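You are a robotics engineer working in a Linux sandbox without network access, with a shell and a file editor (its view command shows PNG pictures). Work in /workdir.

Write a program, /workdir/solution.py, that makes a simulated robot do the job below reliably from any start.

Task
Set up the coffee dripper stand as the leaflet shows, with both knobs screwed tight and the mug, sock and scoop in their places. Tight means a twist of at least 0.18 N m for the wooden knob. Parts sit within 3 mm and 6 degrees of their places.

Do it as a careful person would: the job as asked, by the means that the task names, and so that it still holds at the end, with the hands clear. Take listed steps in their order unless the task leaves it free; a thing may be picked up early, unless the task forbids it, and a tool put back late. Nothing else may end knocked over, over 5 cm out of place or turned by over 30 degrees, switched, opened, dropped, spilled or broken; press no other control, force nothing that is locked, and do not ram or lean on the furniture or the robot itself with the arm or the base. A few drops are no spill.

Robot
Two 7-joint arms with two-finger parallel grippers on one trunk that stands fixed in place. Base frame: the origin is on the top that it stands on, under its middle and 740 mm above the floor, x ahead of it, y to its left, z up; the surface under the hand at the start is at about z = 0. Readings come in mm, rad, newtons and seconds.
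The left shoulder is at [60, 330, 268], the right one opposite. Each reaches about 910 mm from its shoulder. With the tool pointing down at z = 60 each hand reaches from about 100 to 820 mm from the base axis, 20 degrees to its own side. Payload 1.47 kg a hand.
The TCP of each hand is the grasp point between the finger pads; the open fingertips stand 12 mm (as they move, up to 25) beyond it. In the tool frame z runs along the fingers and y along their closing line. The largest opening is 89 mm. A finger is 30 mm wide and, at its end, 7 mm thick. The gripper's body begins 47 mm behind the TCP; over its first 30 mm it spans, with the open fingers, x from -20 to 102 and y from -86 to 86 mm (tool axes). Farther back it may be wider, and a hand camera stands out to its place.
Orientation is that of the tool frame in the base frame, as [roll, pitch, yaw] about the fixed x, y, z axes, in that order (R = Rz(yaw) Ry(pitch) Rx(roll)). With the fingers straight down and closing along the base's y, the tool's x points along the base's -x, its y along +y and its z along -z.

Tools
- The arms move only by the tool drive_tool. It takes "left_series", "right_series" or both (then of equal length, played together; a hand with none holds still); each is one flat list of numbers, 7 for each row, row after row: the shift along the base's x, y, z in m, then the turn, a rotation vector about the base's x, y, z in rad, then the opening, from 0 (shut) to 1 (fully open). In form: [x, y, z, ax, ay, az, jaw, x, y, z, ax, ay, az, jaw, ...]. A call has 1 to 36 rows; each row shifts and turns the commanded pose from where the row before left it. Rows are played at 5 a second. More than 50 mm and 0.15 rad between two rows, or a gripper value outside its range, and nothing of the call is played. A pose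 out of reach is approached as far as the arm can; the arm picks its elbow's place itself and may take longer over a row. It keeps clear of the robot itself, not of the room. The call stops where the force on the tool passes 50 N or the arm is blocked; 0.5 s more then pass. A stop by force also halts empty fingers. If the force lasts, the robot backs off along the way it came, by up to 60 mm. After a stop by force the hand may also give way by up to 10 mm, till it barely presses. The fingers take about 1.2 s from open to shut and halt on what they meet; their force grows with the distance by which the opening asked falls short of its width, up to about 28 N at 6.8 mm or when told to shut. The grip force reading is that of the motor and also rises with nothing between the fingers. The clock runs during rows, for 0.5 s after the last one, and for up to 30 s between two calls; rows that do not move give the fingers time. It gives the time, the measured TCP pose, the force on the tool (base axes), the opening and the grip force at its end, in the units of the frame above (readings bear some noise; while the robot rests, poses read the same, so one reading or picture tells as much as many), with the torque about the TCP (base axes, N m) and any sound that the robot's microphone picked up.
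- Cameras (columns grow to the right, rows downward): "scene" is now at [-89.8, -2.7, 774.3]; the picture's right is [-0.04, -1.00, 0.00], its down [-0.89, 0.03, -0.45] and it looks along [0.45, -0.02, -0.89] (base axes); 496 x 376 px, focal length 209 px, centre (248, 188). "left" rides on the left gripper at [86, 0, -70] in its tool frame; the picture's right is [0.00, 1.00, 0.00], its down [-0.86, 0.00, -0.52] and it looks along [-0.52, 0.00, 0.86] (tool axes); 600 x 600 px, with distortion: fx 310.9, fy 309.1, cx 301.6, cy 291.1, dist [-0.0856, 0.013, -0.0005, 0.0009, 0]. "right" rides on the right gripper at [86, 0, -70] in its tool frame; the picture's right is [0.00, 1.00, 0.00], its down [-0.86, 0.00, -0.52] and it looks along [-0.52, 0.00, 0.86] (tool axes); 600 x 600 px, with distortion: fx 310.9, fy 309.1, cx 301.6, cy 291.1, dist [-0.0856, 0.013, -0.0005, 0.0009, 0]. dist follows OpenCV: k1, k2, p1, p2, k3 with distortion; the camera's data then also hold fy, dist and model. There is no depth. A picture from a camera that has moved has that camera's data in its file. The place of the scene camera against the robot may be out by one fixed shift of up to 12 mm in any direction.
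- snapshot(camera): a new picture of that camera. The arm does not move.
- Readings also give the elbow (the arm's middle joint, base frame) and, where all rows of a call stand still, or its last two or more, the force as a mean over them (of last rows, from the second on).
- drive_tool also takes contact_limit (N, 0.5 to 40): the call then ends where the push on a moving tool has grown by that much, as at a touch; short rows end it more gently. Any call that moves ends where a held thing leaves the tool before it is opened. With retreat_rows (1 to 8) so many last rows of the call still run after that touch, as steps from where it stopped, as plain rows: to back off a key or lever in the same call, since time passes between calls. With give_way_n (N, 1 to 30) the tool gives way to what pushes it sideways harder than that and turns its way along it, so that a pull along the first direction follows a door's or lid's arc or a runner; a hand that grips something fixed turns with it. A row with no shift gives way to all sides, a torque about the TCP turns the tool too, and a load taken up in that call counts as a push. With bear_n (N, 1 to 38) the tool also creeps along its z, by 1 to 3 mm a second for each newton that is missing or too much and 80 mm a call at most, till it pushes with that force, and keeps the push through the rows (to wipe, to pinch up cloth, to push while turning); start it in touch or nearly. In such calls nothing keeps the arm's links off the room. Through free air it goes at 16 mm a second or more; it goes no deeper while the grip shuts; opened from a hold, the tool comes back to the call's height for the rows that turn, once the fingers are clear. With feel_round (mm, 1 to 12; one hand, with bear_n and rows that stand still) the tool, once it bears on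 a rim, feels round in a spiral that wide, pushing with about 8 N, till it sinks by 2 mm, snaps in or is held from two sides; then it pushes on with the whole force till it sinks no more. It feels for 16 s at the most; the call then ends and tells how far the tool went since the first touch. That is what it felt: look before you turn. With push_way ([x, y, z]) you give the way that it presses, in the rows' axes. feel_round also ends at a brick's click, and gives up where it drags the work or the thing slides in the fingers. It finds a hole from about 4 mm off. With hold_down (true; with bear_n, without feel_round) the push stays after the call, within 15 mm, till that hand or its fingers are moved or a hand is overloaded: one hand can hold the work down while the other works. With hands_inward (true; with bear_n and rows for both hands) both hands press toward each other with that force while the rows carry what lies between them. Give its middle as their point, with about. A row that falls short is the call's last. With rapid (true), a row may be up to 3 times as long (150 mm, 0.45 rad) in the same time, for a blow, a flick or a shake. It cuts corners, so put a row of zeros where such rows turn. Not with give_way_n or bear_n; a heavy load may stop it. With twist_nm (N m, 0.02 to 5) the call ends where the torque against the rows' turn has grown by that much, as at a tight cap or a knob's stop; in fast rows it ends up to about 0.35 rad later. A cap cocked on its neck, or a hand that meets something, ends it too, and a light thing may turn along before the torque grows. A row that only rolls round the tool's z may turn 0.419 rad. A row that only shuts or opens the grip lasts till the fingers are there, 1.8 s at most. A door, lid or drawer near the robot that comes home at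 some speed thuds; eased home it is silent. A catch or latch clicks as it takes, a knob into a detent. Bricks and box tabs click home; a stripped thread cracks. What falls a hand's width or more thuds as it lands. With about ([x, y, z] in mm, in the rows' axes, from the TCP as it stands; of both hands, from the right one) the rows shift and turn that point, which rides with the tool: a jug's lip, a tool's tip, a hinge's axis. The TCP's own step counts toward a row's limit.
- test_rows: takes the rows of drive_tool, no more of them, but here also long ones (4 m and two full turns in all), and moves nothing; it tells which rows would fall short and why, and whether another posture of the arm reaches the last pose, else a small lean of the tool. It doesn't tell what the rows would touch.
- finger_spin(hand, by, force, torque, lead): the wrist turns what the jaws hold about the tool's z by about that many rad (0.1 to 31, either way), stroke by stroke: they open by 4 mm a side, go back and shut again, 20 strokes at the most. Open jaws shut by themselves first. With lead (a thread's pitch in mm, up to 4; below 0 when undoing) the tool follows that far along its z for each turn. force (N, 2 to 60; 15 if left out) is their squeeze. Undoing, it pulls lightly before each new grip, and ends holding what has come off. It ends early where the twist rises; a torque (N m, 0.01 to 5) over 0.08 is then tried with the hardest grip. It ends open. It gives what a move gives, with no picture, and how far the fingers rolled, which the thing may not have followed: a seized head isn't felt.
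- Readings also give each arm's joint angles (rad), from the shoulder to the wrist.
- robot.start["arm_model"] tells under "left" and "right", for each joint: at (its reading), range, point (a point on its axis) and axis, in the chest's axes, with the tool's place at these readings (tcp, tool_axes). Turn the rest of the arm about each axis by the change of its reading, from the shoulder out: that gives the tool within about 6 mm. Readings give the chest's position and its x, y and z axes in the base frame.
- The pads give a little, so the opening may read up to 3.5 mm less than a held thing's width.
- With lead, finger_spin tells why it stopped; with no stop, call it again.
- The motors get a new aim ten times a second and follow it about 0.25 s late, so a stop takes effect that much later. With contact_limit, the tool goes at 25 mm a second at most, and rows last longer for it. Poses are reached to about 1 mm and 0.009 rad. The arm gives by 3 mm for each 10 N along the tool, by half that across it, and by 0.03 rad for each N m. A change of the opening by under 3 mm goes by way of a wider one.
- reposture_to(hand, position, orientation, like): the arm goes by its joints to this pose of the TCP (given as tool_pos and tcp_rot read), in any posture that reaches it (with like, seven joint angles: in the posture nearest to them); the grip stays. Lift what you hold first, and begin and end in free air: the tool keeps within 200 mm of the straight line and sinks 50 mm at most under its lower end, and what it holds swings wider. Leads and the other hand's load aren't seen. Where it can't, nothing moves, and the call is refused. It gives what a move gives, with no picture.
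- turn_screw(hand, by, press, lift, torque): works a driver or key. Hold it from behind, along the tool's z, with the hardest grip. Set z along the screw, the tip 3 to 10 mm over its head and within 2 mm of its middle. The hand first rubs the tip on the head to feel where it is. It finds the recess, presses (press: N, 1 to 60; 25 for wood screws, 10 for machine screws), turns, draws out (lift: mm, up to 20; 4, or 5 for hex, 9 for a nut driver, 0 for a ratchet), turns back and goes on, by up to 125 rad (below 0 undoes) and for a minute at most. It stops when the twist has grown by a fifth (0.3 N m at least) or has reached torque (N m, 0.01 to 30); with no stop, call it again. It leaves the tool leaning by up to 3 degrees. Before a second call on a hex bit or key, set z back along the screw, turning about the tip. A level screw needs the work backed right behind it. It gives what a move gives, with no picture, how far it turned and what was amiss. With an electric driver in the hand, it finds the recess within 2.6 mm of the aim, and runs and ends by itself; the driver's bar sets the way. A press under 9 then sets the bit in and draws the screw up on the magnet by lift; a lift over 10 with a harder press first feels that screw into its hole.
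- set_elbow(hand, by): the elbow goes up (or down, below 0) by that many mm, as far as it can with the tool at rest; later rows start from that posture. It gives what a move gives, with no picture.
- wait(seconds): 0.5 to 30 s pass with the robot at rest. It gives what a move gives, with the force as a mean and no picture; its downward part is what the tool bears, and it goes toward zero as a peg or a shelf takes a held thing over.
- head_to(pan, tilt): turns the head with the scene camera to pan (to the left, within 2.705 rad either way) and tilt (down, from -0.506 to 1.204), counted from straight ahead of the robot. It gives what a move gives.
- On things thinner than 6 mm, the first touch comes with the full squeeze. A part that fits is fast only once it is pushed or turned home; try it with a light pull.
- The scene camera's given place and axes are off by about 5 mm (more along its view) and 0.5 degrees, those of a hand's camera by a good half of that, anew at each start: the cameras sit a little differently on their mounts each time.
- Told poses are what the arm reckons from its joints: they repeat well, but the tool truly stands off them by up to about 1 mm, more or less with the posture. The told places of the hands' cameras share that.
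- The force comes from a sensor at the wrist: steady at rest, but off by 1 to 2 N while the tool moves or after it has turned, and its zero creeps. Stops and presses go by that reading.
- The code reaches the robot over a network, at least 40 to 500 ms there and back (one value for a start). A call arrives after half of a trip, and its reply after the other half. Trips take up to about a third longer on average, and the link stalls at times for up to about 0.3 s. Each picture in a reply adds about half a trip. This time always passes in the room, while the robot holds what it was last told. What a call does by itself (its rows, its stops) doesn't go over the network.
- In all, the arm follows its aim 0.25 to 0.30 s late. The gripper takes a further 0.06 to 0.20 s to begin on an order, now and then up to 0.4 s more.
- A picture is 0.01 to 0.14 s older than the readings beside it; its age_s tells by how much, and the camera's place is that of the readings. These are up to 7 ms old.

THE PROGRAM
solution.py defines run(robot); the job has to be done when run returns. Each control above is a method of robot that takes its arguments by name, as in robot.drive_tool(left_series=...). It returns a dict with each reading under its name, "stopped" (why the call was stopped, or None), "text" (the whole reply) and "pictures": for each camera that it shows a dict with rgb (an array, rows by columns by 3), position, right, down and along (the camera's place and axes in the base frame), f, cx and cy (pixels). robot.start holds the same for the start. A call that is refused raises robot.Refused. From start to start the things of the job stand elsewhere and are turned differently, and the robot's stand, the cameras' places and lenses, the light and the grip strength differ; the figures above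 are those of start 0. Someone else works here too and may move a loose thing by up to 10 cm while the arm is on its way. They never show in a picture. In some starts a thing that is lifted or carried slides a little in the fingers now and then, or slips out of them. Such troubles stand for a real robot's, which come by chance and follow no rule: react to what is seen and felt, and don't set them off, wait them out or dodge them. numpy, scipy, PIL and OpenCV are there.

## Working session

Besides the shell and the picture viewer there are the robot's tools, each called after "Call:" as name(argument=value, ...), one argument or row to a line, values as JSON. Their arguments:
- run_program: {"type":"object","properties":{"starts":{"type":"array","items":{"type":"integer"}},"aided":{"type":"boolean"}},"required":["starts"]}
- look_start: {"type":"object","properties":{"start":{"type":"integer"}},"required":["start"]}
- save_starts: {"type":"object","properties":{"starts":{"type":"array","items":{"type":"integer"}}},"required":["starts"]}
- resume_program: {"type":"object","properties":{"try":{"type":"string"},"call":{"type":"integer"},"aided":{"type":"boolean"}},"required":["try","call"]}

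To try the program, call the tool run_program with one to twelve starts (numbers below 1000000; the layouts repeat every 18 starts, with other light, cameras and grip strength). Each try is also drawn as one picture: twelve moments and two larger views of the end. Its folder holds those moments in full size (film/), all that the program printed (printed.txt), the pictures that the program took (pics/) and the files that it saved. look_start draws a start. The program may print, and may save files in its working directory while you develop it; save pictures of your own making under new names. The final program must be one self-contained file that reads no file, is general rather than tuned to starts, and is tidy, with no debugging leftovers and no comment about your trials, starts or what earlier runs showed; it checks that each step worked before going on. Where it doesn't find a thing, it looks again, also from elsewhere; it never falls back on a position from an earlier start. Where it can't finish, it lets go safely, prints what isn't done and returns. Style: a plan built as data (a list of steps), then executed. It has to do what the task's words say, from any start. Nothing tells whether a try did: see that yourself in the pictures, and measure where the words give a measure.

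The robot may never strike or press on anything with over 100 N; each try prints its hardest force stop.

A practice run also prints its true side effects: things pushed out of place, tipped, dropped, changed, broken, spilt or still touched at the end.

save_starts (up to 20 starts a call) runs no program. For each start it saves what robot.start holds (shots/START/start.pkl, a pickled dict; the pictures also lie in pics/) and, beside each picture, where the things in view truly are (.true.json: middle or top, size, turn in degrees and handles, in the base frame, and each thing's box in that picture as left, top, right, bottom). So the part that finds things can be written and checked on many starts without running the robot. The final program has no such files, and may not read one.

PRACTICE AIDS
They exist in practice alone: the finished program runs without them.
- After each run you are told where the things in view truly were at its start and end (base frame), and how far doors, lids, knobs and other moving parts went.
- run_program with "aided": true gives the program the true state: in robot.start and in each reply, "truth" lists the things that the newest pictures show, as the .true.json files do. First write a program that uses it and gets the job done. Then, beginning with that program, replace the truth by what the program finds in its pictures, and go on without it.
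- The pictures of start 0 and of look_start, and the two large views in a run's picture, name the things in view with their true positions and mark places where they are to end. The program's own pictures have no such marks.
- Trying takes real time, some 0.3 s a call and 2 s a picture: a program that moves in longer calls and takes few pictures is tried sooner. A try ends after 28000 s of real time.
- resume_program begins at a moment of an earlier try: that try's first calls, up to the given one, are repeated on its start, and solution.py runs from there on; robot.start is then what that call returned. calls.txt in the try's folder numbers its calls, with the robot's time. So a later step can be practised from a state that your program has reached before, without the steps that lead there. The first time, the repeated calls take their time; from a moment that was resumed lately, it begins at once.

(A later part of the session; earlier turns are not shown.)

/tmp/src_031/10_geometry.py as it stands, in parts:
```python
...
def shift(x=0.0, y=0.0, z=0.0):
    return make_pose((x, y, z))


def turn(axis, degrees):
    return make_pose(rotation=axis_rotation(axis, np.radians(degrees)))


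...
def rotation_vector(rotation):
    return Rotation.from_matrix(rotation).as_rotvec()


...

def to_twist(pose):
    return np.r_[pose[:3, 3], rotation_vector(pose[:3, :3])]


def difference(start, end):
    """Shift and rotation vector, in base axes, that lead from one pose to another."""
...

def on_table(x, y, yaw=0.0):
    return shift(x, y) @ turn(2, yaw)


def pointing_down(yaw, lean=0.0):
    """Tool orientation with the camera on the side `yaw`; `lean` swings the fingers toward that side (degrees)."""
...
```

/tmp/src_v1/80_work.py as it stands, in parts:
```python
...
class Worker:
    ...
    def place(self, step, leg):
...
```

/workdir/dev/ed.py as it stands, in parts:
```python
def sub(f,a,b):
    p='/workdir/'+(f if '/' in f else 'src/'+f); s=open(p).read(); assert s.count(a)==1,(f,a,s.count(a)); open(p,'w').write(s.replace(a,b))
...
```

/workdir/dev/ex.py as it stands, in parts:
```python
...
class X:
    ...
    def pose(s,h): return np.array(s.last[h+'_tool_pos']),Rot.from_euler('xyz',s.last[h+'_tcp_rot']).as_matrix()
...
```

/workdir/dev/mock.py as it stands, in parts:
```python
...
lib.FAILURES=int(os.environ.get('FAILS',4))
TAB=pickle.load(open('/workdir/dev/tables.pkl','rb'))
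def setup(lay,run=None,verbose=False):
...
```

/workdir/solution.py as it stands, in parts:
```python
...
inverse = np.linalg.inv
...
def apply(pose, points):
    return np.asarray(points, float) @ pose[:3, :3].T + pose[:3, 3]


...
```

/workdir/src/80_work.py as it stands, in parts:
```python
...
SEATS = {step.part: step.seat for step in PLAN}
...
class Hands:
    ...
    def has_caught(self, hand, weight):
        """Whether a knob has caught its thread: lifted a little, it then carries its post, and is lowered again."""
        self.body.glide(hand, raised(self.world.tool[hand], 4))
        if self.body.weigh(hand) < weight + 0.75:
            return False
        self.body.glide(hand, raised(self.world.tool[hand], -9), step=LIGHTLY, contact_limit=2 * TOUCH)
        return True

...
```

```bash
cd /workdir; cat > /tmp/e.py <<'E'
import sys; sys.path.insert(0,'/workdir/dev')
from ed import *
sub('80_work.py','weight + 0.75','max(weight, -0.5) + 1.1')
sub('10_geometry.py','''def to_twist(pose):
    return np.r_[pose[:3, 3], rotation_vector(pose[:3, :3])]


''','')
sub('10_geometry.py','''def on_table(x, y, yaw=0.0):
    return shift(x, y) @ turn(2, yaw)


''','')
E
python3 /tmp/e.py; sed -i '1i def on_table(x, y, yaw=0.0): return shift(x, y) @ turn(2, yaw)' dev/logged.py; awk 'length>120 {print FILENAME": "FNR": "$0}' src/*.py
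```

```text
src/20_arm.py: 32: COLUMNS = [piece for foot in FEET for piece in (lathe([(53, 0), (53, 322)], foot, 16), lathe([(65, 0), (65, 12)], foot, 16),
src/20_arm.py: 35: BERTHS = [piece for foot in FEET for piece in (lathe([(79, 0), (79, 335)], foot, 16), box((-145, 0), (-62, 62), (0, 85), foot))]
src/30_parts.py: 54:         self.edge_ends, self.edge_faces, self.edge_away, self.edge_colours, self.edge_is_rim = map(np.array, zip(*edges))
src/30_parts.py: 62:         """Points spread evenly over the outer surface, with their normals, colours and the area that each stands for."""
src/30_parts.py: 146:     balls=[np.c_[ring(19, z, count=8), np.full(8, 10)] for z in (10, 33, 56)] + [ball_row((45, 0, 22), (45, 0, 52), 3, 8)],
src/30_parts.py: 158:         (0, 0, 113 + off), direction(side), direction(side + 90), 8.5, (0, 15, 30, 45, -20) if abs(off) < 50 else (0, 30),
src/30_parts.py: 167:     balls=[ball_row((-79, y, 7), (79, y, 7), 10, 9) for y in (-11, 11)] + [np.c_[ring(39, 7, count=14), np.full(14, 9)]],
src/30_parts.py: 169:     + [grasp for side in (1, -1) for grasp in pinches((side * 66, 0, 7), -Z, Y, 5.5, (0, 20, -20, 40, -40), 38, 54, cost=1.5)])
src/30_parts.py: 173:     holes=[Hole(ring(3.2, 0, count=12), ring(3.2, 9, count=12)), Hole(ring(10.8, 25, count=24), ring(10.8, 24.9, count=24))],
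src/30_parts.py: 198:     {"light wood": [lathe([(3, 0), (5, 2.5), (5, 80)], count=16), lathe([(17, -10), (17, -2), (15.5, 5), (12, 10)], BOWL)]},
src/30_parts.py: 203:     grasps=[grasp for side in (1, -1) for grasp in pinches((0, 0, 94), side * Y, X, 7, (0, 20, -20, 35, -35, 50, -50), 34, 52,
src/30_parts.py: 208:         (0, 0, 55), direction(side), direction(side + 90), 17, (15, 30, 40), 10, 30, slide=0, cost=0.3, for_turning=True)])
src/40_world.py: 117:     def __init__(self, world, hand, opening, load=None, in_tool=None, slack=0.0, seating=False, alone=False, fence=-np.inf):
src/40_world.py: 121:             groups.append(np.c_[apply(in_tool, load.shape.balls[:, :3]), load.shape.balls[:, 3] + 20 * (not load.width)])
src/40_world.py: 171:                        self.room(points[:, lower], needed[lower], -14.0), self.room(points[:, hand], needed[hand])], axis=0)
src/40_world.py: 208:         """Postures that lead from start to goal by straight moves of the joints, or None; winding ways take long to find."""
src/50_body.py: 10:     """A posture that an arm might go to, what it costs without and with the way there, and that way once it is known."""
src/60_views.py: 113:             shares = [np.interp(self.tones[..., tone], limits, (0, 1, 1, 0)) for tone, limits in COLOURS[colour].items()]
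src/62_search.py: 70:         """For each pose, in one view: the pixels for it less those against it, the pixels seen, and all of its pixels."""
src/62_search.py: 104:         """For each way of lying, the pose on the table that fits best, with its score; tries the views from `first` on."""
src/64_fit.py: 149:                 misses, clarity, owners = misses + list(found[0]), clarity + list(found[1]), owners + [thing] * len(found[0])
src/64_fit.py: 152:             weights = np.clip(3 * clarity - 0.3, 0, 1) / (1 + ((misses - rows @ step) / scale) ** 2) ** 1.5 / max(scale, 0.8) ** 2
src/64_fit.py: 183:     support, best = max(outcomes, key=lambda outcome: (outcome[0].confirms, outcome[0].merit + 3 * (outcome is outcomes[0])))
src/66_eyes.py: 24:     """The share of some points that the robot or other things hide from an eye, or that lie against their own colour."""
src/66_eyes.py: 94:                                               for option in viewpoints(self.world, hand, points, stances, sought, earlier)]))
src/66_eyes.py: 154:         return best_fit(self.world, views, thing, {thing: looseness(thing) if deviations is None else deviations}, poses)
src/66_eyes.py: 167:         if thing.holder and all(view.camera == thing.holder or len(outline(self.world, view, thing)[0]) < 10 for view in views):
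src/66_eyes.py: 171:         return best_fit(self.world, views, thing, {**self.frame_spreads(), **own}, [thing.pose], (NARROW_SEARCH, WIDE_SEARCH))
src/66_eyes.py: 222:         return [other for other in self.world.located() if other is not thing and other.seat is None and not other.holder
src/66_eyes.py: 223:                 and other.shape is not LEAFLET and norm(other.centre - thing.centre) < 220 and self.is_gone(other, views)]
src/66_eyes.py: 288:                 support = self.measure_on_stand(thing, views, [world.tool[hand] @ slide @ thing.in_tool for slide in slides])
src/70_planner.py: 65:         room = self.mover("left", 0).room(np.array([apply(raised(pose, lift), balls[:, :3]) for lift in LIFTS]), balls[:, 3])
src/70_planner.py: 72:         tools, openings = np.array([place.pose @ grasp.pose for grasp in self.grasps]), np.array([g.opening for g in self.grasps])
src/70_planner.py: 95:                 cramped = np.maximum(12 - mover.arm_room(ends), 0).sum() / 12 + 4 * max(0.3 - limit_margin(ends).min(), 0)
src/70_planner.py: 104:             strains[0] = [0 if hand == self.thing.holder and grasp is self.grasps[0] else np.inf for hand, grasp in self.keys]
src/70_planner.py: 172:         Each is a stroke, the places for the fingers, and whether they drag it from above instead of pushing from behind.
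src/70_planner.py: 185:                 spots[True] = [upper[norm(upper - thing.centre - lead * ahead, axis=1).argmin()] + 4 * Z for lead in (0, 60)]
src/80_work.py: 41:     Step(5, "sock into the top", "sock", shift(0, POST_Y, TOP_LEVEL), 80, supports=("top",), play=2.4, lands=4, askew=45),
src/80_work.py: 177:             leg = planner.first_leg([Place(raised(place.pose, height), final=True) for place in planner.resting_places()])
src/80_work.py: 366:         true = np.array([apply(self.world[name].seat @ inverse(SEATS[name]), point) for name, point in zip(step.supports, due)])
src/80_work.py: 563:                 self.body.park(hand, lambda joints: -min(norm(tool_pose(hand, joints)[:2, 3] - base.centre[:2]), 350) / 100)
```

```bash
cd /workdir; cat > /tmp/e.py <<'E'
import sys; sys.path.insert(0,'/workdir/dev')
from ed import *
sub('80_work.py','max(weight, -0.5) + 1.1','weight + 1.1')
sub('64_fit.py','''            weights = np.clip(3 * clarity - 0.3, 0, 1) / (1 + ((misses - rows @ step) / scale) ** 2) ** 1.5 / max(scale, 0.8) ** 2
''','''            trust = np.clip(3 * clarity - 0.3, 0, 1) / max(scale, 0.8) ** 2
            weights = trust / (1 + ((misses - rows @ step) / scale) ** 2) ** 1.5
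''')
sub('70_planner.py','''        tools, openings = np.array([place.pose @ grasp.pose for grasp in self.grasps]), np.array([g.opening for g in self.grasps])
''','''        tools = np.array([place.pose @ grasp.pose for grasp in self.grasps])
        openings = np.array([grasp.opening for grasp in self.grasps])
''')
sub('80_work.py','''        true = np.array([apply(self.world[name].seat @ inverse(SEATS[name]), point) for name, point in zip(step.supports, due)])
''','''        true = np.array([apply(self.world[name].seat @ inverse(SEATS[name]), point)
                         for name, point in zip(step.supports, due)])
''')
E
python3 /tmp/e.py; sed -n 140,160p src/64_fit.py; python3 build.py final; python3 -c "import ast;ast.parse(open('solution.py').read())"; python3 -m pyflakes solution.py; cp -r src /tmp/src_034
```

```text
    for reach in reaches:
        rows, misses, clarity, owners = [np.zeros((0, len(state)))], [], [], []
        for view, thing in itertools.product(views, spreads):
            found = edge_equations(world, view, thing, reach)
            if found:
                rows.append(np.zeros((len(found[0]), len(state))))
                rows[-1][:, slots[thing]], rows[-1][:, slots[view]] = found[2:]
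                if calibrate:
                    rows[-1][:, slots[view.camera]] = found[3]
                misses, clarity, owners = misses + list(found[0]), clarity + list(found[1]), owners + [thing] * len(found[0])
        rows, misses, clarity, step = np.concatenate(rows), np.array(misses), np.array(clarity), np.zeros(len(state))
        for scale in np.geomspace(reach / 2, max(reach / 6, 0.5), 4):
            trust = np.clip(3 * clarity - 0.3, 0, 1) / max(scale, 0.8) ** 2
            weights = trust / (1 + ((misses - rows @ step) / scale) ** 2) ** 1.5
            step = np.linalg.solve(rows.T * weights @ rows + prior, rows.T @ (weights * misses) - prior @ state)
        state = state + step
        for thing, pose in first_poses.items():
            world.put(thing, pose @ from_twist(state[slots[thing]]) @ shift(*-thing.pivot))
        for view in views:
            view.own = state[slots[view]]
            if calibrate:
python3.13: No module named pyflakes
```

Call:
run_program(
  starts=[1004,1005,1006,1007,1008,1009,1010,1011,1012,1013],
)

```text
start 1004: the program ran to its end; ended at 1140 s after 552 calls; force stops 0; side effects: ch knob0 on the floor; picture: runs/034_start1004/film.png
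truly, at the start (base frame, mm): dripper base middle [186.0, 206.0, 11.0], turned 119.0 degrees; dripper post middle [292.0, 62.0, 10.0], turned 132.0 degrees; dripper post middle [287.0, -32.0, 10.0], turned 141.0 degrees; dripper top middle [-112.0, 349.0, 7.0], turned -32.0 degrees; enamel mug middle [527.0, -57.0, 33.0], turned 155.0 degrees; cotton coffee sock middle [246.0, -205.0, 60.0], turned 124.0 degrees; coffee scoop middle [3.0, 526.0, 9.0], turned -100.0 degrees; wooden knob middle [-74.0, 208.0, 13.0], turned -40.0 degrees; wooden knob middle [-5.0, 209.0, 13.0], turned 52.0 degrees; clay beaker middle [222.0, -221.0, 46.0], turned 132.0 degrees
truly, at the end (base frame, mm): dripper base middle [208.0, 197.0, 11.0], turned 103.0 degrees; dripper post middle [184.0, 261.0, 118.0], turned 102.0 degrees; dripper post middle [217.0, 135.0, 118.0], turned 103.0 degrees; dripper top middle [214.0, 208.0, 210.0], turned 92.0 degrees; enamel mug middle [214.0, 192.0, 51.0], turned -15.0 degrees; cotton coffee sock middle [246.0, -205.0, 60.0], turned 124.0 degrees; coffee scoop middle [3.0, 526.0, 9.0], turned -100.0 degrees; wooden knob middle [490.0, -1000.0, -726.0], turned 168.0 degrees; wooden knob middle [216.0, 142.0, 234.0], turned 146.0 degrees; leaflet middle [-342.0, 181.0, 133.0], turned 148.0 degrees
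truly, parts that move: inner terrace door slides from 0 (shut) to 2200 (open) mm: 1150 at the start, 1150 to 1150 on the way, 1150 at the end
top over the studs: the top has shifted in the fingers
top over the studs: the top has shifted in the fingers
left knob screwed tight: the knob A is not where it was
left knob screwed tight: the base has moved
right knob screwed tight: the right arm cannot get there with the knob B
Giving up: the knob B is nowhere to be seen
Not done: right knob screwed tight; sock into the top; scoop into its hole

start 1005: the program ran to its end; ended at 1317 s after 572 calls; force stops 0; side effects: none; picture: runs/034_start1005/film.png
truly, at the start (base frame, mm): dripper base middle [140.0, 102.0, 11.0], turned 95.0 degrees; dripper post middle [244.0, -39.0, 10.0], turned 143.0 degrees; dripper post middle [388.0, -57.0, 10.0], turned 131.0 degrees; dripper top middle [-110.0, 227.0, 7.0], turned 68.0 degrees; enamel mug middle [456.0, 102.0, 33.0], turned -52.0 degrees; cotton coffee sock middle [559.0, -156.0, 15.0], turned 103.0 degrees; coffee scoop middle [207.0, 278.0, 9.0], turned -144.0 degrees; wooden knob middle [295.0, 222.0, 13.0], turned -115.0 degrees; clay beaker middle [389.0, -219.0, 46.0], turned 135.0 degrees
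truly, at the end (base frame, mm): dripper base middle [140.0, 104.0, 11.0], turned 96.0 degrees; dripper post middle [142.0, 36.0, 118.0], turned 94.0 degrees; dripper post middle [127.0, 170.0, 118.0], turned 93.0 degrees; dripper top middle [134.0, 103.0, 214.0], turned -83.0 degrees; enamel mug middle [145.0, 99.0, 51.0], turned -20.0 degrees; cotton coffee sock middle [162.0, 106.0, 189.0], turned 96.0 degrees; coffee scoop middle [175.0, 175.0, 62.0], turned 98.0 degrees; wooden knob middle [127.0, 170.0, 234.0], turned -11.0 degrees; wooden knob middle [142.0, 36.0, 233.0], turned -30.0 degrees
sock into the top: the sock has shifted in the fingers
scoop into its hole: the scoop has shifted in the fingers
The dripper stand is set up.

start 1006: the program ran to its end; ended at 2598 s after 1377 calls; force stops 0; side effects: none; picture: runs/034_start1006/film.png
truly, at the start (base frame, mm): dripper base middle [250.0, 139.0, 11.0], turned -11.0 degrees; dripper post middle [231.0, -47.0, 10.0], turned 41.0 degrees; dripper post middle [157.0, -64.0, 10.0], turned 49.0 degrees; dripper top middle [524.0, 274.0, 7.0], turned 131.0 degrees; enamel mug middle [197.0, -310.0, 33.0], turned 133.0 degrees; cotton coffee sock middle [130.0, -178.0, 60.0], turned 17.0 degrees; coffee scoop middle [607.0, 226.0, 9.0], turned 15.0 degrees; wooden knob middle [388.0, 22.0, 13.0], turned -7.0 degrees; wooden knob middle [613.0, 123.0, 13.0], turned 48.0 degrees; leaflet middle [369.0, 519.0, 133.0], turned 41.0 degrees; clay beaker middle [122.0, -150.0, 46.0], turned 25.0 degrees; scoop block middle [679.0, 283.0, 13.0], turned 45.0 degrees
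truly, at the end (base frame, mm): dripper base middle [251.0, 141.0, 11.0], turned -12.0 degrees; dripper post middle [431.0, 108.0, 21.0], turned 168.0 degrees; dripper post middle [191.0, 158.0, 118.0], turned -12.0 degrees; dripper top middle [262.0, 145.0, 202.0], turned -10.0 degrees; enamel mug middle [243.0, 137.0, 51.0], turned -129.0 degrees; cotton coffee sock middle [130.0, -180.0, 60.0], turned 14.0 degrees; coffee scoop middle [607.0, 226.0, 9.0], turned 15.0 degrees; wooden knob middle [421.0, -11.0, 13.0], turned 36.0 degrees; wooden knob middle [613.0, 123.0, 13.0], turned 48.0 degrees; leaflet middle [369.0, 519.0, 133.0], turned 41.0 degrees
left post into its socket: the post A is not where it was
left post into its socket: the post A is not where it was
left post into its socket: the post A is not where it was
left post into its socket: the post A did not go in
left post into its socket: the post A did not go in
left post into its socket: the post A did not go in
left post into its socket: the post A is not where it was
left post into its socket: the post A is not where it was
left post into its socket: the post A did not go in
left post into its socket: the post A did not go in
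left post into its socket: the post A did not go in
top over the studs: the top did not go in
top over the studs: the top touched nothing
top over the studs: the top has shifted in the fingers
top over the studs: the top touched nothing
top over the studs: the top touched nothing
top over the studs: the top has shifted in the fingers
top over the studs: the top did not go in
top over the studs: the top has shifted in the fingers
left knob screwed tight: the knob A has shifted in the fingers
left knob screwed tight: the knob A has shifted in the fingers
left knob screwed tight: the knob A has shifted in the fingers
left knob screwed tight: the knob A has shifted in the fingers
left knob screwed tight: the knob A has shifted in the fingers
left knob screwed tight: the knob A has shifted in the fingers
left knob screwed tight: the knob A has shifted in the fingers
left knob screwed tight: the knob A has shifted in the fingers
left knob screwed tight: the knob A has shifted in the fingers
left knob screwed tight: the knob A has shifted in the fingers
left knob screwed tight: the knob A has shifted in the fingers
left knob screwed tight: the knob A has shifted in the fingers
left knob screwed tight: the knob A has shifted in the fingers
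left knob screwed tight: the knob A has shifted in the fingers
Giving up: left knob screwed tight: out of attempts
Not done: left knob screwed tight; right knob screwed tight; sock into the top; scoop into its hole

start 1007: the program ran to its end; ended at 1389 s after 563 calls; force stops 0; side effects: none; picture: runs/034_start1007/film.png
truly, at the start (base frame, mm): dripper base middle [341.0, 126.0, 11.0], turned 171.0 degrees; dripper post middle [162.0, 46.0, 10.0], turned 54.0 degrees; dripper post middle [230.0, -140.0, 10.0], turned 38.0 degrees; dripper top middle [574.0, 218.0, 7.0], turned 150.0 degrees; enamel mug middle [420.0, -112.0, 33.0], turned 86.0 degrees; cotton coffee sock middle [146.0, -255.0, 15.0], turned -97.0 degrees; coffee scoop middle [675.0, 441.0, 9.0], turned -149.0 degrees; wooden knob middle [571.0, 41.0, 13.0], turned 135.0 degrees; wooden knob middle [475.0, 36.0, 13.0], turned -52.0 degrees; scoop block middle [679.0, 283.0, 13.0], turned 45.0 degrees; leaflet middle [293.0, 558.0, 133.0], turned 46.0 degrees
truly, at the end (base frame, mm): dripper base middle [342.0, 131.0, 11.0], turned 122.0 degrees; dripper post middle [374.0, 71.0, 118.0], turned 30.0 degrees; dripper post middle [302.0, 186.0, 118.0], turned 120.0 degrees; dripper top middle [338.0, 129.0, 214.0], turned -57.0 degrees; enamel mug middle [349.0, 131.0, 51.0], turned 5.0 degrees; cotton coffee sock middle [361.0, 145.0, 189.0], turned 122.0 degrees; coffee scoop middle [343.0, 211.0, 62.0], turned 123.0 degrees; wooden knob middle [302.0, 186.0, 233.0], turned -19.0 degrees; wooden knob middle [374.0, 71.0, 233.0], turned 54.0 degrees; leaflet middle [293.0, 558.0, 133.0], turned 46.0 degrees
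The dripper stand is set up.

start 1008: the program ran to its end; ended at 1232 s after 569 calls; force stops 0; side effects: none; picture: runs/034_start1008/film.png
truly, at the start (base frame, mm): dripper base middle [194.0, 159.0, 11.0], turned 143.0 degrees; dripper post middle [214.0, -31.0, 10.0], turned 48.0 degrees; dripper post middle [182.0, -102.0, 10.0], turned 45.0 degrees; dripper top middle [347.0, 319.0, 7.0], turned -146.0 degrees; enamel mug middle [204.0, -267.0, 33.0], turned -47.0 degrees; cotton coffee sock middle [380.0, 66.0, 15.0], turned 176.0 degrees; coffee scoop middle [558.0, 120.0, 9.0], turned -17.0 degrees; wooden knob middle [460.0, -106.0, 13.0], turned -75.0 degrees; wooden knob middle [401.0, 215.0, 13.0], turned -40.0 degrees; leaflet middle [282.0, 536.0, 133.0], turned 47.0 degrees; scoop block middle [679.0, 283.0, 13.0], turned 45.0 degrees
truly, at the end (base frame, mm): dripper base middle [191.0, 165.0, 11.0], turned 69.0 degrees; dripper post middle [162.0, 103.0, 118.0], turned 67.0 degrees; dripper post middle [211.0, 230.0, 118.0], turned 66.0 degrees; dripper top middle [187.0, 167.0, 214.0], turned -110.0 degrees; enamel mug middle [193.0, 159.0, 51.0], turned -50.0 degrees; cotton coffee sock middle [212.0, 157.0, 189.0], turned 69.0 degrees; coffee scoop middle [256.0, 213.0, 62.0], turned 69.0 degrees; wooden knob middle [162.0, 103.0, 233.0], turned -28.0 degrees; wooden knob middle [211.0, 230.0, 233.0], turned 20.0 degrees; leaflet middle [282.0, 536.0, 133.0], turned 47.0 degrees; scoop block middle [679.0, 283.0, 13.0], turned 45.0 degrees
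left knob screwed tight: the knob A is not where it was
sock into the top: the sock has shifted in the fingers
The dripper stand is set up.

start 1009: the program ran to its end; ended at 2109 s after 942 calls; force stops 0; side effects: none; picture: runs/034_start1009/film.png
truly, at the start (base frame, mm): dripper base middle [221.0, 163.0, 11.0], turned -123.0 degrees; dripper post middle [291.0, -104.0, 10.0], turned 38.0 degrees; dripper post middle [128.0, -25.0, 10.0], turned 43.0 degrees; dripper top middle [520.0, 336.0, 7.0], turned -8.0 degrees; enamel mug middle [407.0, 27.0, 33.0], turned 112.0 degrees; cotton coffee sock middle [43.0, -150.0, 60.0], turned 64.0 degrees; coffee scoop middle [536.0, 105.0, 9.0], turned -71.0 degrees; wooden knob middle [255.0, 11.0, 13.0], turned -35.0 degrees; wooden knob middle [490.0, -5.0, 13.0], turned -128.0 degrees; leaflet middle [347.0, 572.0, 133.0], turned 40.0 degrees; scoop block middle [679.0, 283.0, 13.0], turned 45.0 degrees
truly, at the end (base frame, mm): dripper base middle [242.0, 193.0, 11.0], turned -74.0 degrees; dripper post middle [228.0, 260.0, 118.0], turned 104.0 degrees; dripper post middle [266.0, 130.0, 118.0], turned 14.0 degrees; dripper top middle [247.0, 194.0, 214.0], turned -73.0 degrees; enamel mug middle [235.0, 197.0, 51.0], turned 165.0 degrees; cotton coffee sock middle [219.0, 186.0, 189.0], turned -73.0 degrees; coffee scoop middle [219.0, 116.0, 62.0], turned -73.0 degrees; wooden knob middle [228.0, 260.0, 233.0], turned -121.0 degrees; wooden knob middle [266.0, 130.0, 233.0], turned 148.0 degrees; leaflet middle [347.0, 572.0, 133.0], turned 40.0 degrees
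left post into its socket: the post A slipped out of the fingers
right post into its socket: the post B is not where it was
right post into its socket: the post B is not where it was
right post into its socket: the post B is not where it was
right post into its socket: the post B slipped out of the fingers
scoop into its hole: the scoop did not go in
scoop into its hole: the left arm cannot get there with the scoop
scoop into its hole: the scoop did not go in
scoop into its hole: the scoop has shifted in the fingers
The dripper stand is set up.

start 1010: the program ran to its end; ended at 1453 s after 732 calls; force stops 0; side effects: none; picture: runs/034_start1010/film.png
truly, at the start (base frame, mm): dripper base middle [260.0, 119.0, 11.0], turned -124.0 degrees; dripper post middle [223.0, -49.0, 10.0], turned 47.0 degrees; dripper post middle [201.0, -102.0, 10.0], turned 42.0 degrees; dripper top middle [522.0, 300.0, 7.0], turned 49.0 degrees; enamel mug middle [183.0, -286.0, 33.0], turned 125.0 degrees; cotton coffee sock middle [106.0, -116.0, 60.0], turned 44.0 degrees; coffee scoop middle [545.0, 7.0, 9.0], turned -126.0 degrees; wooden knob middle [435.0, -6.0, 13.0], turned -106.0 degrees; wooden knob middle [299.0, -55.0, 13.0], turned 36.0 degrees; clay beaker middle [85.0, -95.0, 46.0], turned 52.0 degrees; scoop block middle [679.0, 283.0, 13.0], turned 45.0 degrees
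truly, at the end (base frame, mm): dripper base middle [292.0, 118.0, 11.0], turned -74.0 degrees; dripper post middle [277.0, 185.0, 118.0], turned 106.0 degrees; dripper post middle [316.0, 55.0, 118.0], turned 106.0 degrees; dripper top middle [296.0, 121.0, 214.0], turned 106.0 degrees; enamel mug middle [285.0, 122.0, 51.0], turned 169.0 degrees; cotton coffee sock middle [106.0, -116.0, 60.0], turned 44.0 degrees; coffee scoop middle [545.0, 7.0, 9.0], turned -126.0 degrees; wooden knob middle [291.0, 162.0, 235.0], turned -2.0 degrees; wooden knob middle [299.0, -55.0, 13.0], turned 36.0 degrees; leaflet middle [321.0, 494.0, 133.0], turned 39.0 degrees
truly, parts that move: inner terrace door slides from 0 (shut) to 2200 (open) mm: 1150 at the start, 1150 to 1150 on the way, 1150 at the end; middle terrace door slides from 0 (shut) to 1120 (open) mm: 0 at the start, 0 to 0 on the way, 0 at the end
left knob screwed tight: the knob A did not go in
left knob screwed tight: the knob A did not go in
left knob screwed tight: the knob A did not stay in its place
left knob screwed tight: the knob A cannot be made out
Giving up: the knob A is nowhere to be seen
Not done: left knob screwed tight; right knob screwed tight; sock into the top; scoop into its hole

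start 1011: the program ran to its end; ended at 2286 s after 1177 calls; force stops 0; side effects: none; picture: runs/034_start1011/film.png
truly, at the start (base frame, mm): dripper base middle [431.0, 90.0, 11.0], turned 42.0 degrees; dripper post middle [338.0, -72.0, 10.0], turned 39.0 degrees; dripper post middle [186.0, -7.0, 10.0], turned 51.0 degrees; dripper top middle [528.0, 318.0, 7.0], turned 19.0 degrees; enamel mug middle [197.0, -315.0, 33.0], turned -94.0 degrees; cotton coffee sock middle [173.0, 175.0, 15.0], turned -157.0 degrees; coffee scoop middle [350.0, 222.0, 9.0], turned -64.0 degrees; wooden knob middle [765.0, 324.0, 13.0], turned -60.0 degrees; wooden knob middle [609.0, 217.0, 13.0], turned -122.0 degrees; leaflet middle [324.0, 508.0, 133.0], turned 60.0 degrees; scoop block middle [679.0, 283.0, 13.0], turned 45.0 degrees; clay beaker middle [64.0, -106.0, 46.0], turned 45.0 degrees
truly, at the end (base frame, mm): dripper base middle [431.0, 92.0, 11.0], turned 41.0 degrees; dripper post middle [377.0, 51.0, 118.0], turned 132.0 degrees; dripper post middle [479.0, 141.0, 118.0], turned 39.0 degrees; dripper top middle [428.0, 96.0, 214.0], turned -138.0 degrees; enamel mug middle [432.0, 86.0, 51.0], turned -77.0 degrees; cotton coffee sock middle [447.0, 74.0, 189.0], turned 41.0 degrees; coffee scoop middle [511.0, 105.0, 62.0], turned 41.0 degrees; wooden knob middle [479.0, 141.0, 233.0], turned 25.0 degrees; wooden knob middle [377.0, 51.0, 233.0], turned -94.0 degrees; leaflet middle [324.0, 508.0, 133.0], turned 60.0 degrees
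left post into its socket: the post A did not go in
left post into its socket: the post A did not go in
left post into its socket: the post A did not go in
left post into its socket: the post A did not go in
left post into its socket: the post A has shifted in the fingers
left post into its socket: the post A did not go in
right post into its socket: the post B did not go in
The dripper stand is set up.

start 1012: the program ran to its end; ended at 1469 s after 636 calls; force stops 0; side effects: none; picture: runs/034_start1012/film.png
truly, at the start (base frame, mm): dripper base middle [347.0, 152.0, 11.0], turned -126.0 degrees; dripper post middle [285.0, -27.0, 10.0], turned 33.0 degrees; dripper post middle [254.0, -128.0, 10.0], turned 59.0 degrees; dripper top middle [479.0, 350.0, 7.0], turned -53.0 degrees; enamel mug middle [436.0, -53.0, 33.0], turned -51.0 degrees; cotton coffee sock middle [97.0, -175.0, 53.0], turned -35.0 degrees; coffee scoop middle [608.0, 186.0, 9.0], turned 25.0 degrees; wooden knob middle [577.0, 111.0, 13.0], turned -82.0 degrees; wooden knob middle [603.0, 48.0, 13.0], turned -119.0 degrees; leaflet middle [373.0, 555.0, 133.0], turned 41.0 degrees; clay beaker middle [86.0, -104.0, 46.0], turned 60.0 degrees
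truly, at the end (base frame, mm): dripper base middle [347.0, 151.0, 11.0], turned -127.0 degrees; dripper post middle [310.0, 94.0, 118.0], turned 50.0 degrees; dripper post middle [392.0, 202.0, 118.0], turned 141.0 degrees; dripper top middle [351.0, 148.0, 214.0], turned -127.0 degrees; enamel mug middle [347.0, 160.0, 51.0], turned 114.0 degrees; cotton coffee sock middle [328.0, 165.0, 189.0], turned -129.0 degrees; coffee scoop middle [271.0, 122.0, 62.0], turned -128.0 degrees; wooden knob middle [392.0, 202.0, 233.0], turned 136.0 degrees; wooden knob middle [311.0, 94.0, 234.0], turned 110.0 degrees; inner terrace door middle [-378.0, 270.0, 625.0], slid to 1150.0 (shut 0.0, open 2200.0); middle terrace door middle [-418.0, 298.0, 626.0], slid to 0.0 (shut 0.0, open 1120.0); clay beaker middle [86.0, -104.0, 46.0], turned 60.0 degrees
truly, parts that move: inner terrace door slides from 0 (shut) to 2200 (open) mm: 1150 at the start, 1150 to 1150 on the way, 1150 at the end; middle terrace door slides from 0 (shut) to 1120 (open) mm: 0 at the start, 0 to 0 on the way, 0 at the end
left post into its socket: the post A is not where it was
top over the studs: the top slipped out of the fingers
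The dripper stand is set up.

start 1013: the program ran to its end; ended at 1297 s after 602 calls; force stops 0; side effects: none; picture: runs/034_start1013/film.png
truly, at the start (base frame, mm): dripper base middle [189.0, 184.0, 11.0], turned 144.0 degrees; dripper post middle [161.0, -39.0, 10.0], turned 57.0 degrees; dripper post middle [140.0, -119.0, 10.0], turned 45.0 degrees; dripper top middle [464.0, 101.0, 7.0], turned 57.0 degrees; enamel mug middle [267.0, 8.0, 33.0], turned -65.0 degrees; cotton coffee sock middle [-13.0, -171.0, 60.0], turned -2.0 degrees; coffee scoop middle [725.0, 314.0, 9.0], turned -7.0 degrees; wooden knob middle [546.0, 345.0, 13.0], turned 98.0 degrees; wooden knob middle [604.0, 180.0, 13.0], turned 81.0 degrees; leaflet middle [373.0, 477.0, 133.0], turned 27.0 degrees; scoop block middle [608.0, 283.0, 13.0], turned 45.0 degrees
truly, at the end (base frame, mm): dripper base middle [176.0, 158.0, 11.0], turned 68.0 degrees; dripper post middle [146.0, 97.0, 118.0], turned 66.0 degrees; dripper post middle [196.0, 222.0, 118.0], turned 66.0 degrees; dripper top middle [170.0, 160.0, 214.0], turned -112.0 degrees; enamel mug middle [179.0, 152.0, 51.0], turned -49.0 degrees; cotton coffee sock middle [198.0, 148.0, 189.0], turned 68.0 degrees; coffee scoop middle [242.0, 205.0, 62.0], turned 67.0 degrees; wooden knob middle [146.0, 97.0, 233.0], turned -180.0 degrees; wooden knob middle [196.0, 222.0, 234.0], turned -127.0 degrees; leaflet middle [373.0, 477.0, 133.0], turned 27.0 degrees; scoop block middle [608.0, 283.0, 13.0], turned 45.0 degrees
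The dripper stand is set up.
```

```bash
cd /workdir; ls runs/034_start1004 runs/034_start1004/pics | head -30; head -5 runs/034_start1004/calls.txt
```

```text
runs/034_start1004:
calls.txt
film
film.png
pics
printed.txt
solution.py

runs/034_start1004/pics:
000_left.json
000_left.png
000_right.json
000_right.png
000_scene.json
000_scene.png
002_scene.json
002_scene.png
004_scene.json
004_scene.png
006_scene.json
006_scene.png
008_scene.json
008_scene.png
010_scene.json
010_scene.png
012_left.json
012_left.png
014_right.json
014_right.png
018_left.json
1 2.1 s head_to
2 2.2 s snapshot
3 4.1 s head_to
4 4.1 s snapshot
5 7.5 s head_to
```

View /workdir/runs/034_start1004/film.png

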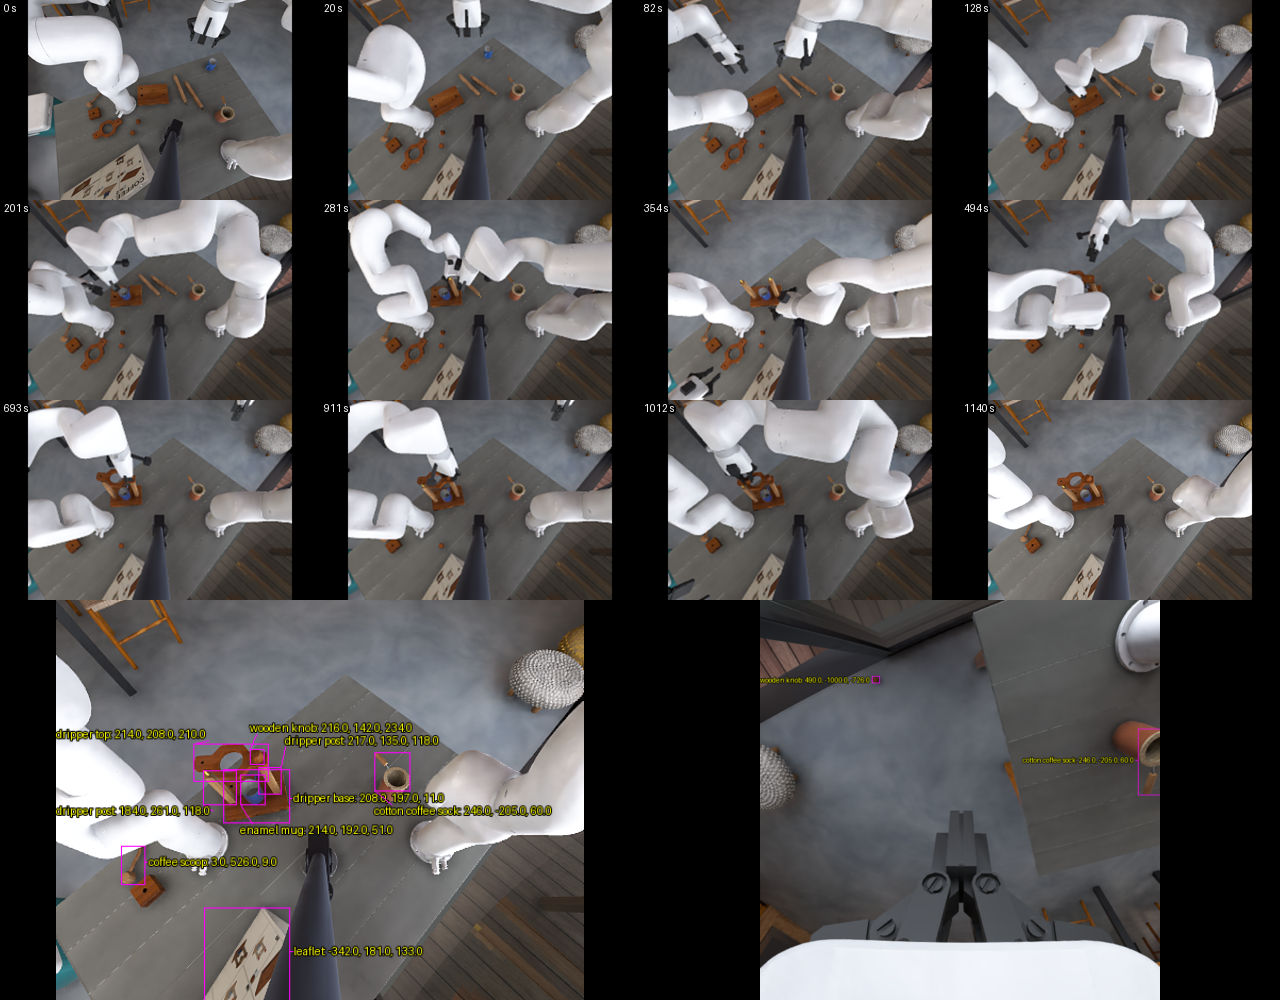

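```bash
cd /workdir; cat /tmp/m.py; ls runs/034_start1004/pics/*.png | xargs -n1 basename | tr '\n' ' '; echo; awk '{printf "%s:%s:%s ", $1, $2, substr($4,1,5)}' runs/034_start1004/calls.txt | fold -w 3000 | head -5; cat runs/034_start1004/printed.txt
```

```text
import sys,cv2,numpy as np,glob
run=sys.argv[1]; ims=[]
for n in sys.argv[2:]:
    f=glob.glob(f'/workdir/runs/{run}/pics/{int(n):03d}_*.png')[0]
    im=cv2.imread(f); im=np.clip(im*min(2.5,110/np.median(im)),0,255).astype(np.uint8); im=cv2.resize(im[100:500,100:500],(400,400)); cv2.putText(im,f.split('/')[-1][:-4],(5,20),0,.6,(0,255,255),2); ims.append(im)
while len(ims)%4: ims.append(np.zeros_like(ims[0]))
cv2.imwrite('/workdir/pics/m.png',np.vstack([np.hstack(ims[i:i+4]) for i in range(0,len(ims),4)]))
000_left.png 000_right.png 000_scene.png 002_scene.png 004_scene.png 006_scene.png 008_scene.png 010_scene.png 012_left.png 014_right.png 018_left.png 021_right.png 023_right.png 026_left.png 030_left.png 034_left.png 037_left.png 039_right.png 042_right.png 045_right.png 056_right.png 061_right.png 069_right.png 071_right.png 076_right.png 081_right.png 088_right.png 091_left.png 097_left.png 098_right.png 103_right.png 106_right.png 109_right.png 111_right.png 113_right.png 119_left.png 125_left.png 131_left.png 133_right.png 137_right.png 153_left.png 154_right.png 158_left.png 159_right.png 161_left.png 164_left.png 169_left.png 175_left.png 179_right.png 183_right.png 193_left.png 194_right.png 197_left.png 198_right.png 201_left.png 206_left.png 209_left.png 221_left.png 223_right.png 226_right.png 235_left.png 237_right.png 241_right.png 244_left.png 247_right.png 249_right.png 266_left.png 267_right.png 271_left.png 272_right.png 274_left.png 276_right.png 278_left.png 280_left.png 282_left.png 291_right.png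 293_right.png 295_right.png 298_right.png 305_right.png 307_left.png 320_left.png 321_right.png 326_left.png 492_left.png 493_right.png 494_left.png 495_right.png 497_left.png 500_left.png 503_left.png 508_right.png 511_right.png 556_right.png 558_right.png 561_right.png 564_left.png 567_left.png 569_left.png 572_right.png 574_right.png 576_left.png 578_right.png 580_left.png 582_left.png 585_right.png 587_right.png 589_left.png 591_right.png 595_right.png 597_left.png 
1:2.1:head_ 2:2.2:snaps 3:4.1:head_ 4:4.1:snaps 5:7.5:head_ 6:7.6:snaps 7:9.5:head_ 8:9.6:snaps 9:12.2:head_ 10:12.3:snaps 11:15.3:drive 12:15.3:snaps 13:16.2:drive 14:16.3:snaps 15:19.6:repos 16:21.7:repos 17:21.7:snaps 18:36.0:repos 19:36.1:snaps 20:39.3:repos 21:39.4:snaps 22:42.1:repos 23:42.2:snaps 24:74.9:repos 25:77.7:repos 26:77.7:snaps 27:81.7:repos 28:84.8:repos 29:84.8:snaps 30:89.0:repos 31:89.1:snaps 32:92.2:repos 33:92.2:snaps 34:94.4:repos 35:94.5:snaps 36:96.8:repos 37:98.3:repos 38:98.3:snaps 39:106.4:drive 40:109.4:repos 41:111.5:repos 42:113.7:repos 43:115.9:repos 44:118.0:repos 45:120.2:repos 46:120.2:snaps 47:121.5:drive 48:122.6:drive 49:123.8:drive 50:126.0:drive 51:126.1:snaps 52:128.1:drive 53:131.0:drive 54:132.4:drive 55:134.2:drive 56:137.1:repos 57:137.2:snaps 58:142.0:repos 59:142.1:snaps 60:146.1:repos 61:149.0:repos 62:150.6:drive 63:150.7:snaps 64:151.7:drive 65:152.9:drive 66:155.1:drive 67:155.1:snaps 68:157.0:drive 69:158.2:drive 70:160.5:repos 71:162.8:repos 72:165.2:repos 73:165.2:snaps 74:168.2:repos 75:170.8:repos 76:170.9:snaps 77:190.4:drive 78:191.6:drive 79:192.8:drive 80:195.0:drive 81:195.0:snaps 82:195.2:snaps 83:197.7:drive 84:199.4:drive 85:201.5:repos 86:201.6:snaps 87:205.1:repos 88:207.3:repos 89:207.4:snaps 90:213.0:repos 91:213.1:snaps 92:216.0:repos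 93:216.0:snaps 94:222.7:repos 95:222.7:snaps 96:225.3:drive 97:227.2:repos 98:229.6:repos 99:231.9:repos 100:232.0:snaps 101:233.0:drive 102:234.2:drive 103:235.4:drive 104:237.5:drive 105:237.6:snaps 106:239.4:drive 107:240.6:drive 108:242.0:repos 109:245.3:repos 110:246.3:repos 111:246.4:snaps 112:249.6:repos 113:249.6:snaps 114:252.9:repos 115:255.2:repos 116:255.3:snaps 117:260.1:drive 118:261.4:drive 119:262.6:drive 120:263.8:drive 121:265.2:drive 122:266.1:drive 123:267.3:drive 124:268.5:drive 125:269.7:drive 126:270.9:drive 127:272.3:drive 128:273.3:drive 129:276.8:drive 130:278.6:drive 131:278.7:snaps 132:278.8:snaps 133:281.4:drive 134:283.2:drive 135:283.3:snaps 136:283.5:snaps 137:287.3:repos 138:287.3:snaps 139:290.2:repos 140:293.0:repos 141:293.1:snaps 142:295.0:drive 143:296.2:drive 144:298.4:drive 145:298.4:snaps 146:300.3:drive 147:301.5:drive 148:307.4:repos 149:308.6:repos 150:310.0:repos 151:310.1:snaps 152:312.9:repos 153:314.9:repos 154:314.9:snaps 155:317.2:repos 156:320.0:repos 157:321.5:repos 158:321.6:snaps 159:324.4:drive 160:325.8:drive 161:327.5:drive 162:328.4:drive 163:329.6:drive 164:330.8:drive 165:334.3:drive 166:336.1:drive 167:336.1:snaps 168:336.3:snaps 169:339.6:drive 170:341.3:drive 171:341.4:snaps 172:341.6:snaps 173:346.8:repos 174:349.4:repos 175:349.4:snaps 176:351.8:repos 177:353.8:repos 178:355.2:drive 179:355.3:snaps 180:356.5:drive 181:358.7:drive 182:358.8:snaps 183:360.7:drive 184:361.9:drive 185:364.8:drive 186:366.4:repos 187:367.7:repos 188:369.0:repos 189:374.0:repos 190:375.3:repos 191:376.9:repos 192:378.4:repos 193:378.5:snaps 194:380.8:repos 195:380.9:snaps 196:383.9:repos 197:385.0:repos 19
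8:385.1:snaps 199:397.9:repos 200:399.7:repos 201:405.7:drive 202:409.6:drive 203:411.0:repos 204:411.1:snaps 205:414.3:repos 206:414.4:snaps 207:417.1:repos 208:419.3:repos 209:419.4:snaps 210:427.0:repos 211:427.9:repos 212:428.0:snaps 213:431.6:repos 214:433.7:repos 215:433.8:snaps 216:437.6:repos 217:437.6:snaps 218:443.6:drive 219:444.8:drive 220:446.0:drive 221:447.2:drive 222:451.3:drive 223:452.7:drive 224:453.9:drive 225:455.4:drive 226:456.3:drive 227:457.8:drive 228:458.8:drive 229:459.9:drive 230:461.1:drive 231:462.3:drive 232:466.4:drive 233:466.5:snaps 234:466.7:snaps 235:469.3:drive 236:471.1:drive 237:471.1:snaps 238:471.3:snaps 239:475.1:repos 240:475.1:snaps 241:479.3:repos 242:479.4:snaps 243:484.5:repos 244:484.6:snaps 245:487.0:repos 246:487.1:snaps 247:492.0:repos 248:492.1:snaps 249:494.4:drive 250:495.9:repos 251:497.6:repos 252:502.1:repos 253:504.2:repos 254:506.5:repos 255:507.8:repos 256:507.9:snaps 257:510.4:repos 258:510.5:snaps 259:513.7:repos 260:513.8:snaps 261:514.8:drive 262:517.0:drive 263:517.0:snaps 264:518.8:drive 265:520.0:drive 266:521.4:repos 267:524.0:repos 268:525.0:repos 269:525.1:snaps 270:529.3:repos 271:529.4:snaps 272:560.2:drive 273:561.5:drive 274:562.6:drive 275:563.8:drive 276:565.7:drive 277:566.7:drive 278:568.2:wait 279:570.3:drive 280:573.5:drive 281:574.9:drive 282:576.6:drive 283:576.7:snaps 284:576.9:snaps 285:580.7:drive 286:583.8:repos 287:585.6:repos 288:587.3:repos 289:587.4:snaps 290:588.6:drive 291:589.7:drive 292:590.9:drive 293:592.1:drive 294:593.3:drive 295:595.4:drive 296:597.1:drive 297:600.6:drive 298:602.0:drive 299:605.2:drive 300:606.8:drive 301:612.4:drive 302:613.8:drive 303:617.0:drive 304:618.1:drive 305:619.7:drive 306:624.5:drive 307:625.9:drive 308:629.2:drive 309:630.8:drive 310:634.8:drive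 311:636.1:drive 312:639.3:drive 313:641.0:drive 314:642.3:drive 315:643.7:drive 316:644.9:drive 317:646.0:drive 318:647.6:drive 319:655.4:drive 320:656.8:drive 321:658.3:drive 322:659.9:drive 323:661.1:drive 324:662.5:drive 325:663.5:drive 326:665.1:drive 327:673.7:drive 328:675.0:drive 329:676.4:drive 330:677.6:drive 331:679.2:drive 332:680.2:drive 333:682.0:drive 334:682.8:drive 335:684.4:drive 336:693.4:drive 337:694.9:drive 338:696.3:drive 339:698.1:drive 340:699.1:drive 341:700.4:drive 342:701.2:drive 343:702.4:drive 344:703.6:drive 345:705.2:drive 346:717.3:drive 347:718.9:drive 348:720.3:drive 349:722.2:drive 350:723.2:drive 351:724.6:drive 352:725.4:drive 353:726.5:drive 354:728.1:drive 355:739.9:drive 356:741.3:drive 357:742.7:drive 358:744.3:drive 359:745.3:drive 360:746.7:drive 361:747.5:drive 362:749.0:drive 363:758.8:drive 364:760.2:drive 365:761.6:drive 366:763.2:drive 367:764.1:drive 368:765.5:drive 369:766.3:drive 370:767.4:drive 371:769.0:drive 372:776.8:drive 373:778.2:drive 374:779.6:drive 375:781.2:drive 376:782.1:drive 377:783.5:drive 378:784.3:drive 379:785.9:drive 380:794.8:drive 381:797.0:drive 382:798.3:drive 383:799.5:drive 384:800.7:drive 385:801.9:d
rive 386:803.5:drive 387:804.4:drive 388:805.8:drive 389:806.5:drive 390:807.8:drive 391:809.4:drive 392:817.6:drive 393:819.0:drive 394:820.4:drive 395:821.5:drive 396:822.7:drive 397:824.3:drive 398:825.2:drive 399:826.6:drive 400:827.4:drive 401:828.5:drive 402:830.1:drive 403:838.7:drive 404:840.1:drive 405:841.4:drive 406:843.1:drive 407:845.5:drive 408:847.0:drive 409:848.8:drive 410:850.4:drive 411:858.6:drive 412:860.0:drive 413:861.3:drive 414:863.0:drive 415:865.4:drive 416:866.8:drive 417:868.5:drive 418:869.7:drive 419:871.3:drive 420:879.9:drive 421:881.2:drive 422:882.6:drive 423:884.2:drive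 424:886.8:drive 425:888.6:drive 426:890.6:drive 427:891.7:drive 428:893.5:drive 429:901.3:drive 430:902.7:drive 431:904.2:drive 432:905.8:drive 433:910.0:drive 434:911.4:drive 435:914.4:drive 436:915.5:drive 437:916.7:drive 438:917.9:drive 439:919.1:drive 440:920.7:drive 441:922.7:drive 442:924.1:drive 443:924.9:drive 444:926.1:drive 445:927.9:drive 446:928.0:snaps 447:928.1:snaps 448:929.1:snaps 449:929.3:snaps 450:934.4:repos 451:934.4:snaps 452:938.5:repos 453:940.2:repos 454:940.2:snaps 455:945.4:repos 456:946.4:repos 457:946.5:snaps 458:949.0:repos 459:951.5:repos 460:953.2:repos 461:954.2:repos 462:954.3:snaps 463:955.3:drive 464:957.5:drive 465:957.5:snaps 466:959.4:drive 467:960.6:drive 468:961.8:repos 469:963.3:repos 470:965.9:repos 471:971.6:drive 472:976.2:drive 473:979.4:repos 474:982.9:drive 475:995.6:repos 476:998.6:drive 477:999.6:repos 478:1002.8:drive 479:1003.8:repos 480:1006.9:drive 481:1009.2:drive 482:1012.0:repos 483:1013.3:repos 484:1015.6:drive 485:1016.8:repos 486:1019.8:drive 487:1022.0:drive 488:1024.3:drive 489:1031.0:repos 490:1033.1:repos 491:1034.1:repos 492:1037.2:repos 493:1037.3:snaps 494:1041.6:repos 495:1041.6:snaps 496:1047.7:repos 497:1049.8:repos 498:1049.9:snaps 499:1054.5:repos 500:1056.5:repos 501:1056.5:snaps 502:1059.0:repos 503:1059.9:repos 504:1060.0:snaps 505:1061.8:repos 506:1061.9:snaps 507:1065.5:repos 508:1065.6:snaps 509:1068.8:repos 510:1068.9:snaps 511:1072.1:repos 512:1072.2:snaps 513:1080.5:repos 514:1080.5:snaps 515:1083.0:repos 516:1083.1:snaps 517:1086.6:repos 518:1086.6:snaps 519:1090.6:repos 520:1093.5:repos 521:1093.5:snaps 522:1099.3:repos 523:1099.4:snaps 524:1106.3:repos 525:1106.3:snaps 526:1113.5:repos 527:1113.6:snaps 528:1127.7:repos 529:1129.4:repos 530:1129.5:snaps 531:1133.6:repos 532:1133.7:snaps 533:1135.2:repos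 534:1137.7:repos 535:1140.1:repos top over the studs: the top has shifted in the fingers
top over the studs: the top has shifted in the fingers
left knob screwed tight: the knob A is not where it was
left knob screwed tight: the base has moved
right knob screwed tight: the right arm cannot get there with the knob B
Giving up: the knob B is nowhere to be seen
Not done: right knob screwed tight; sock into the top; scoop into its hole
```

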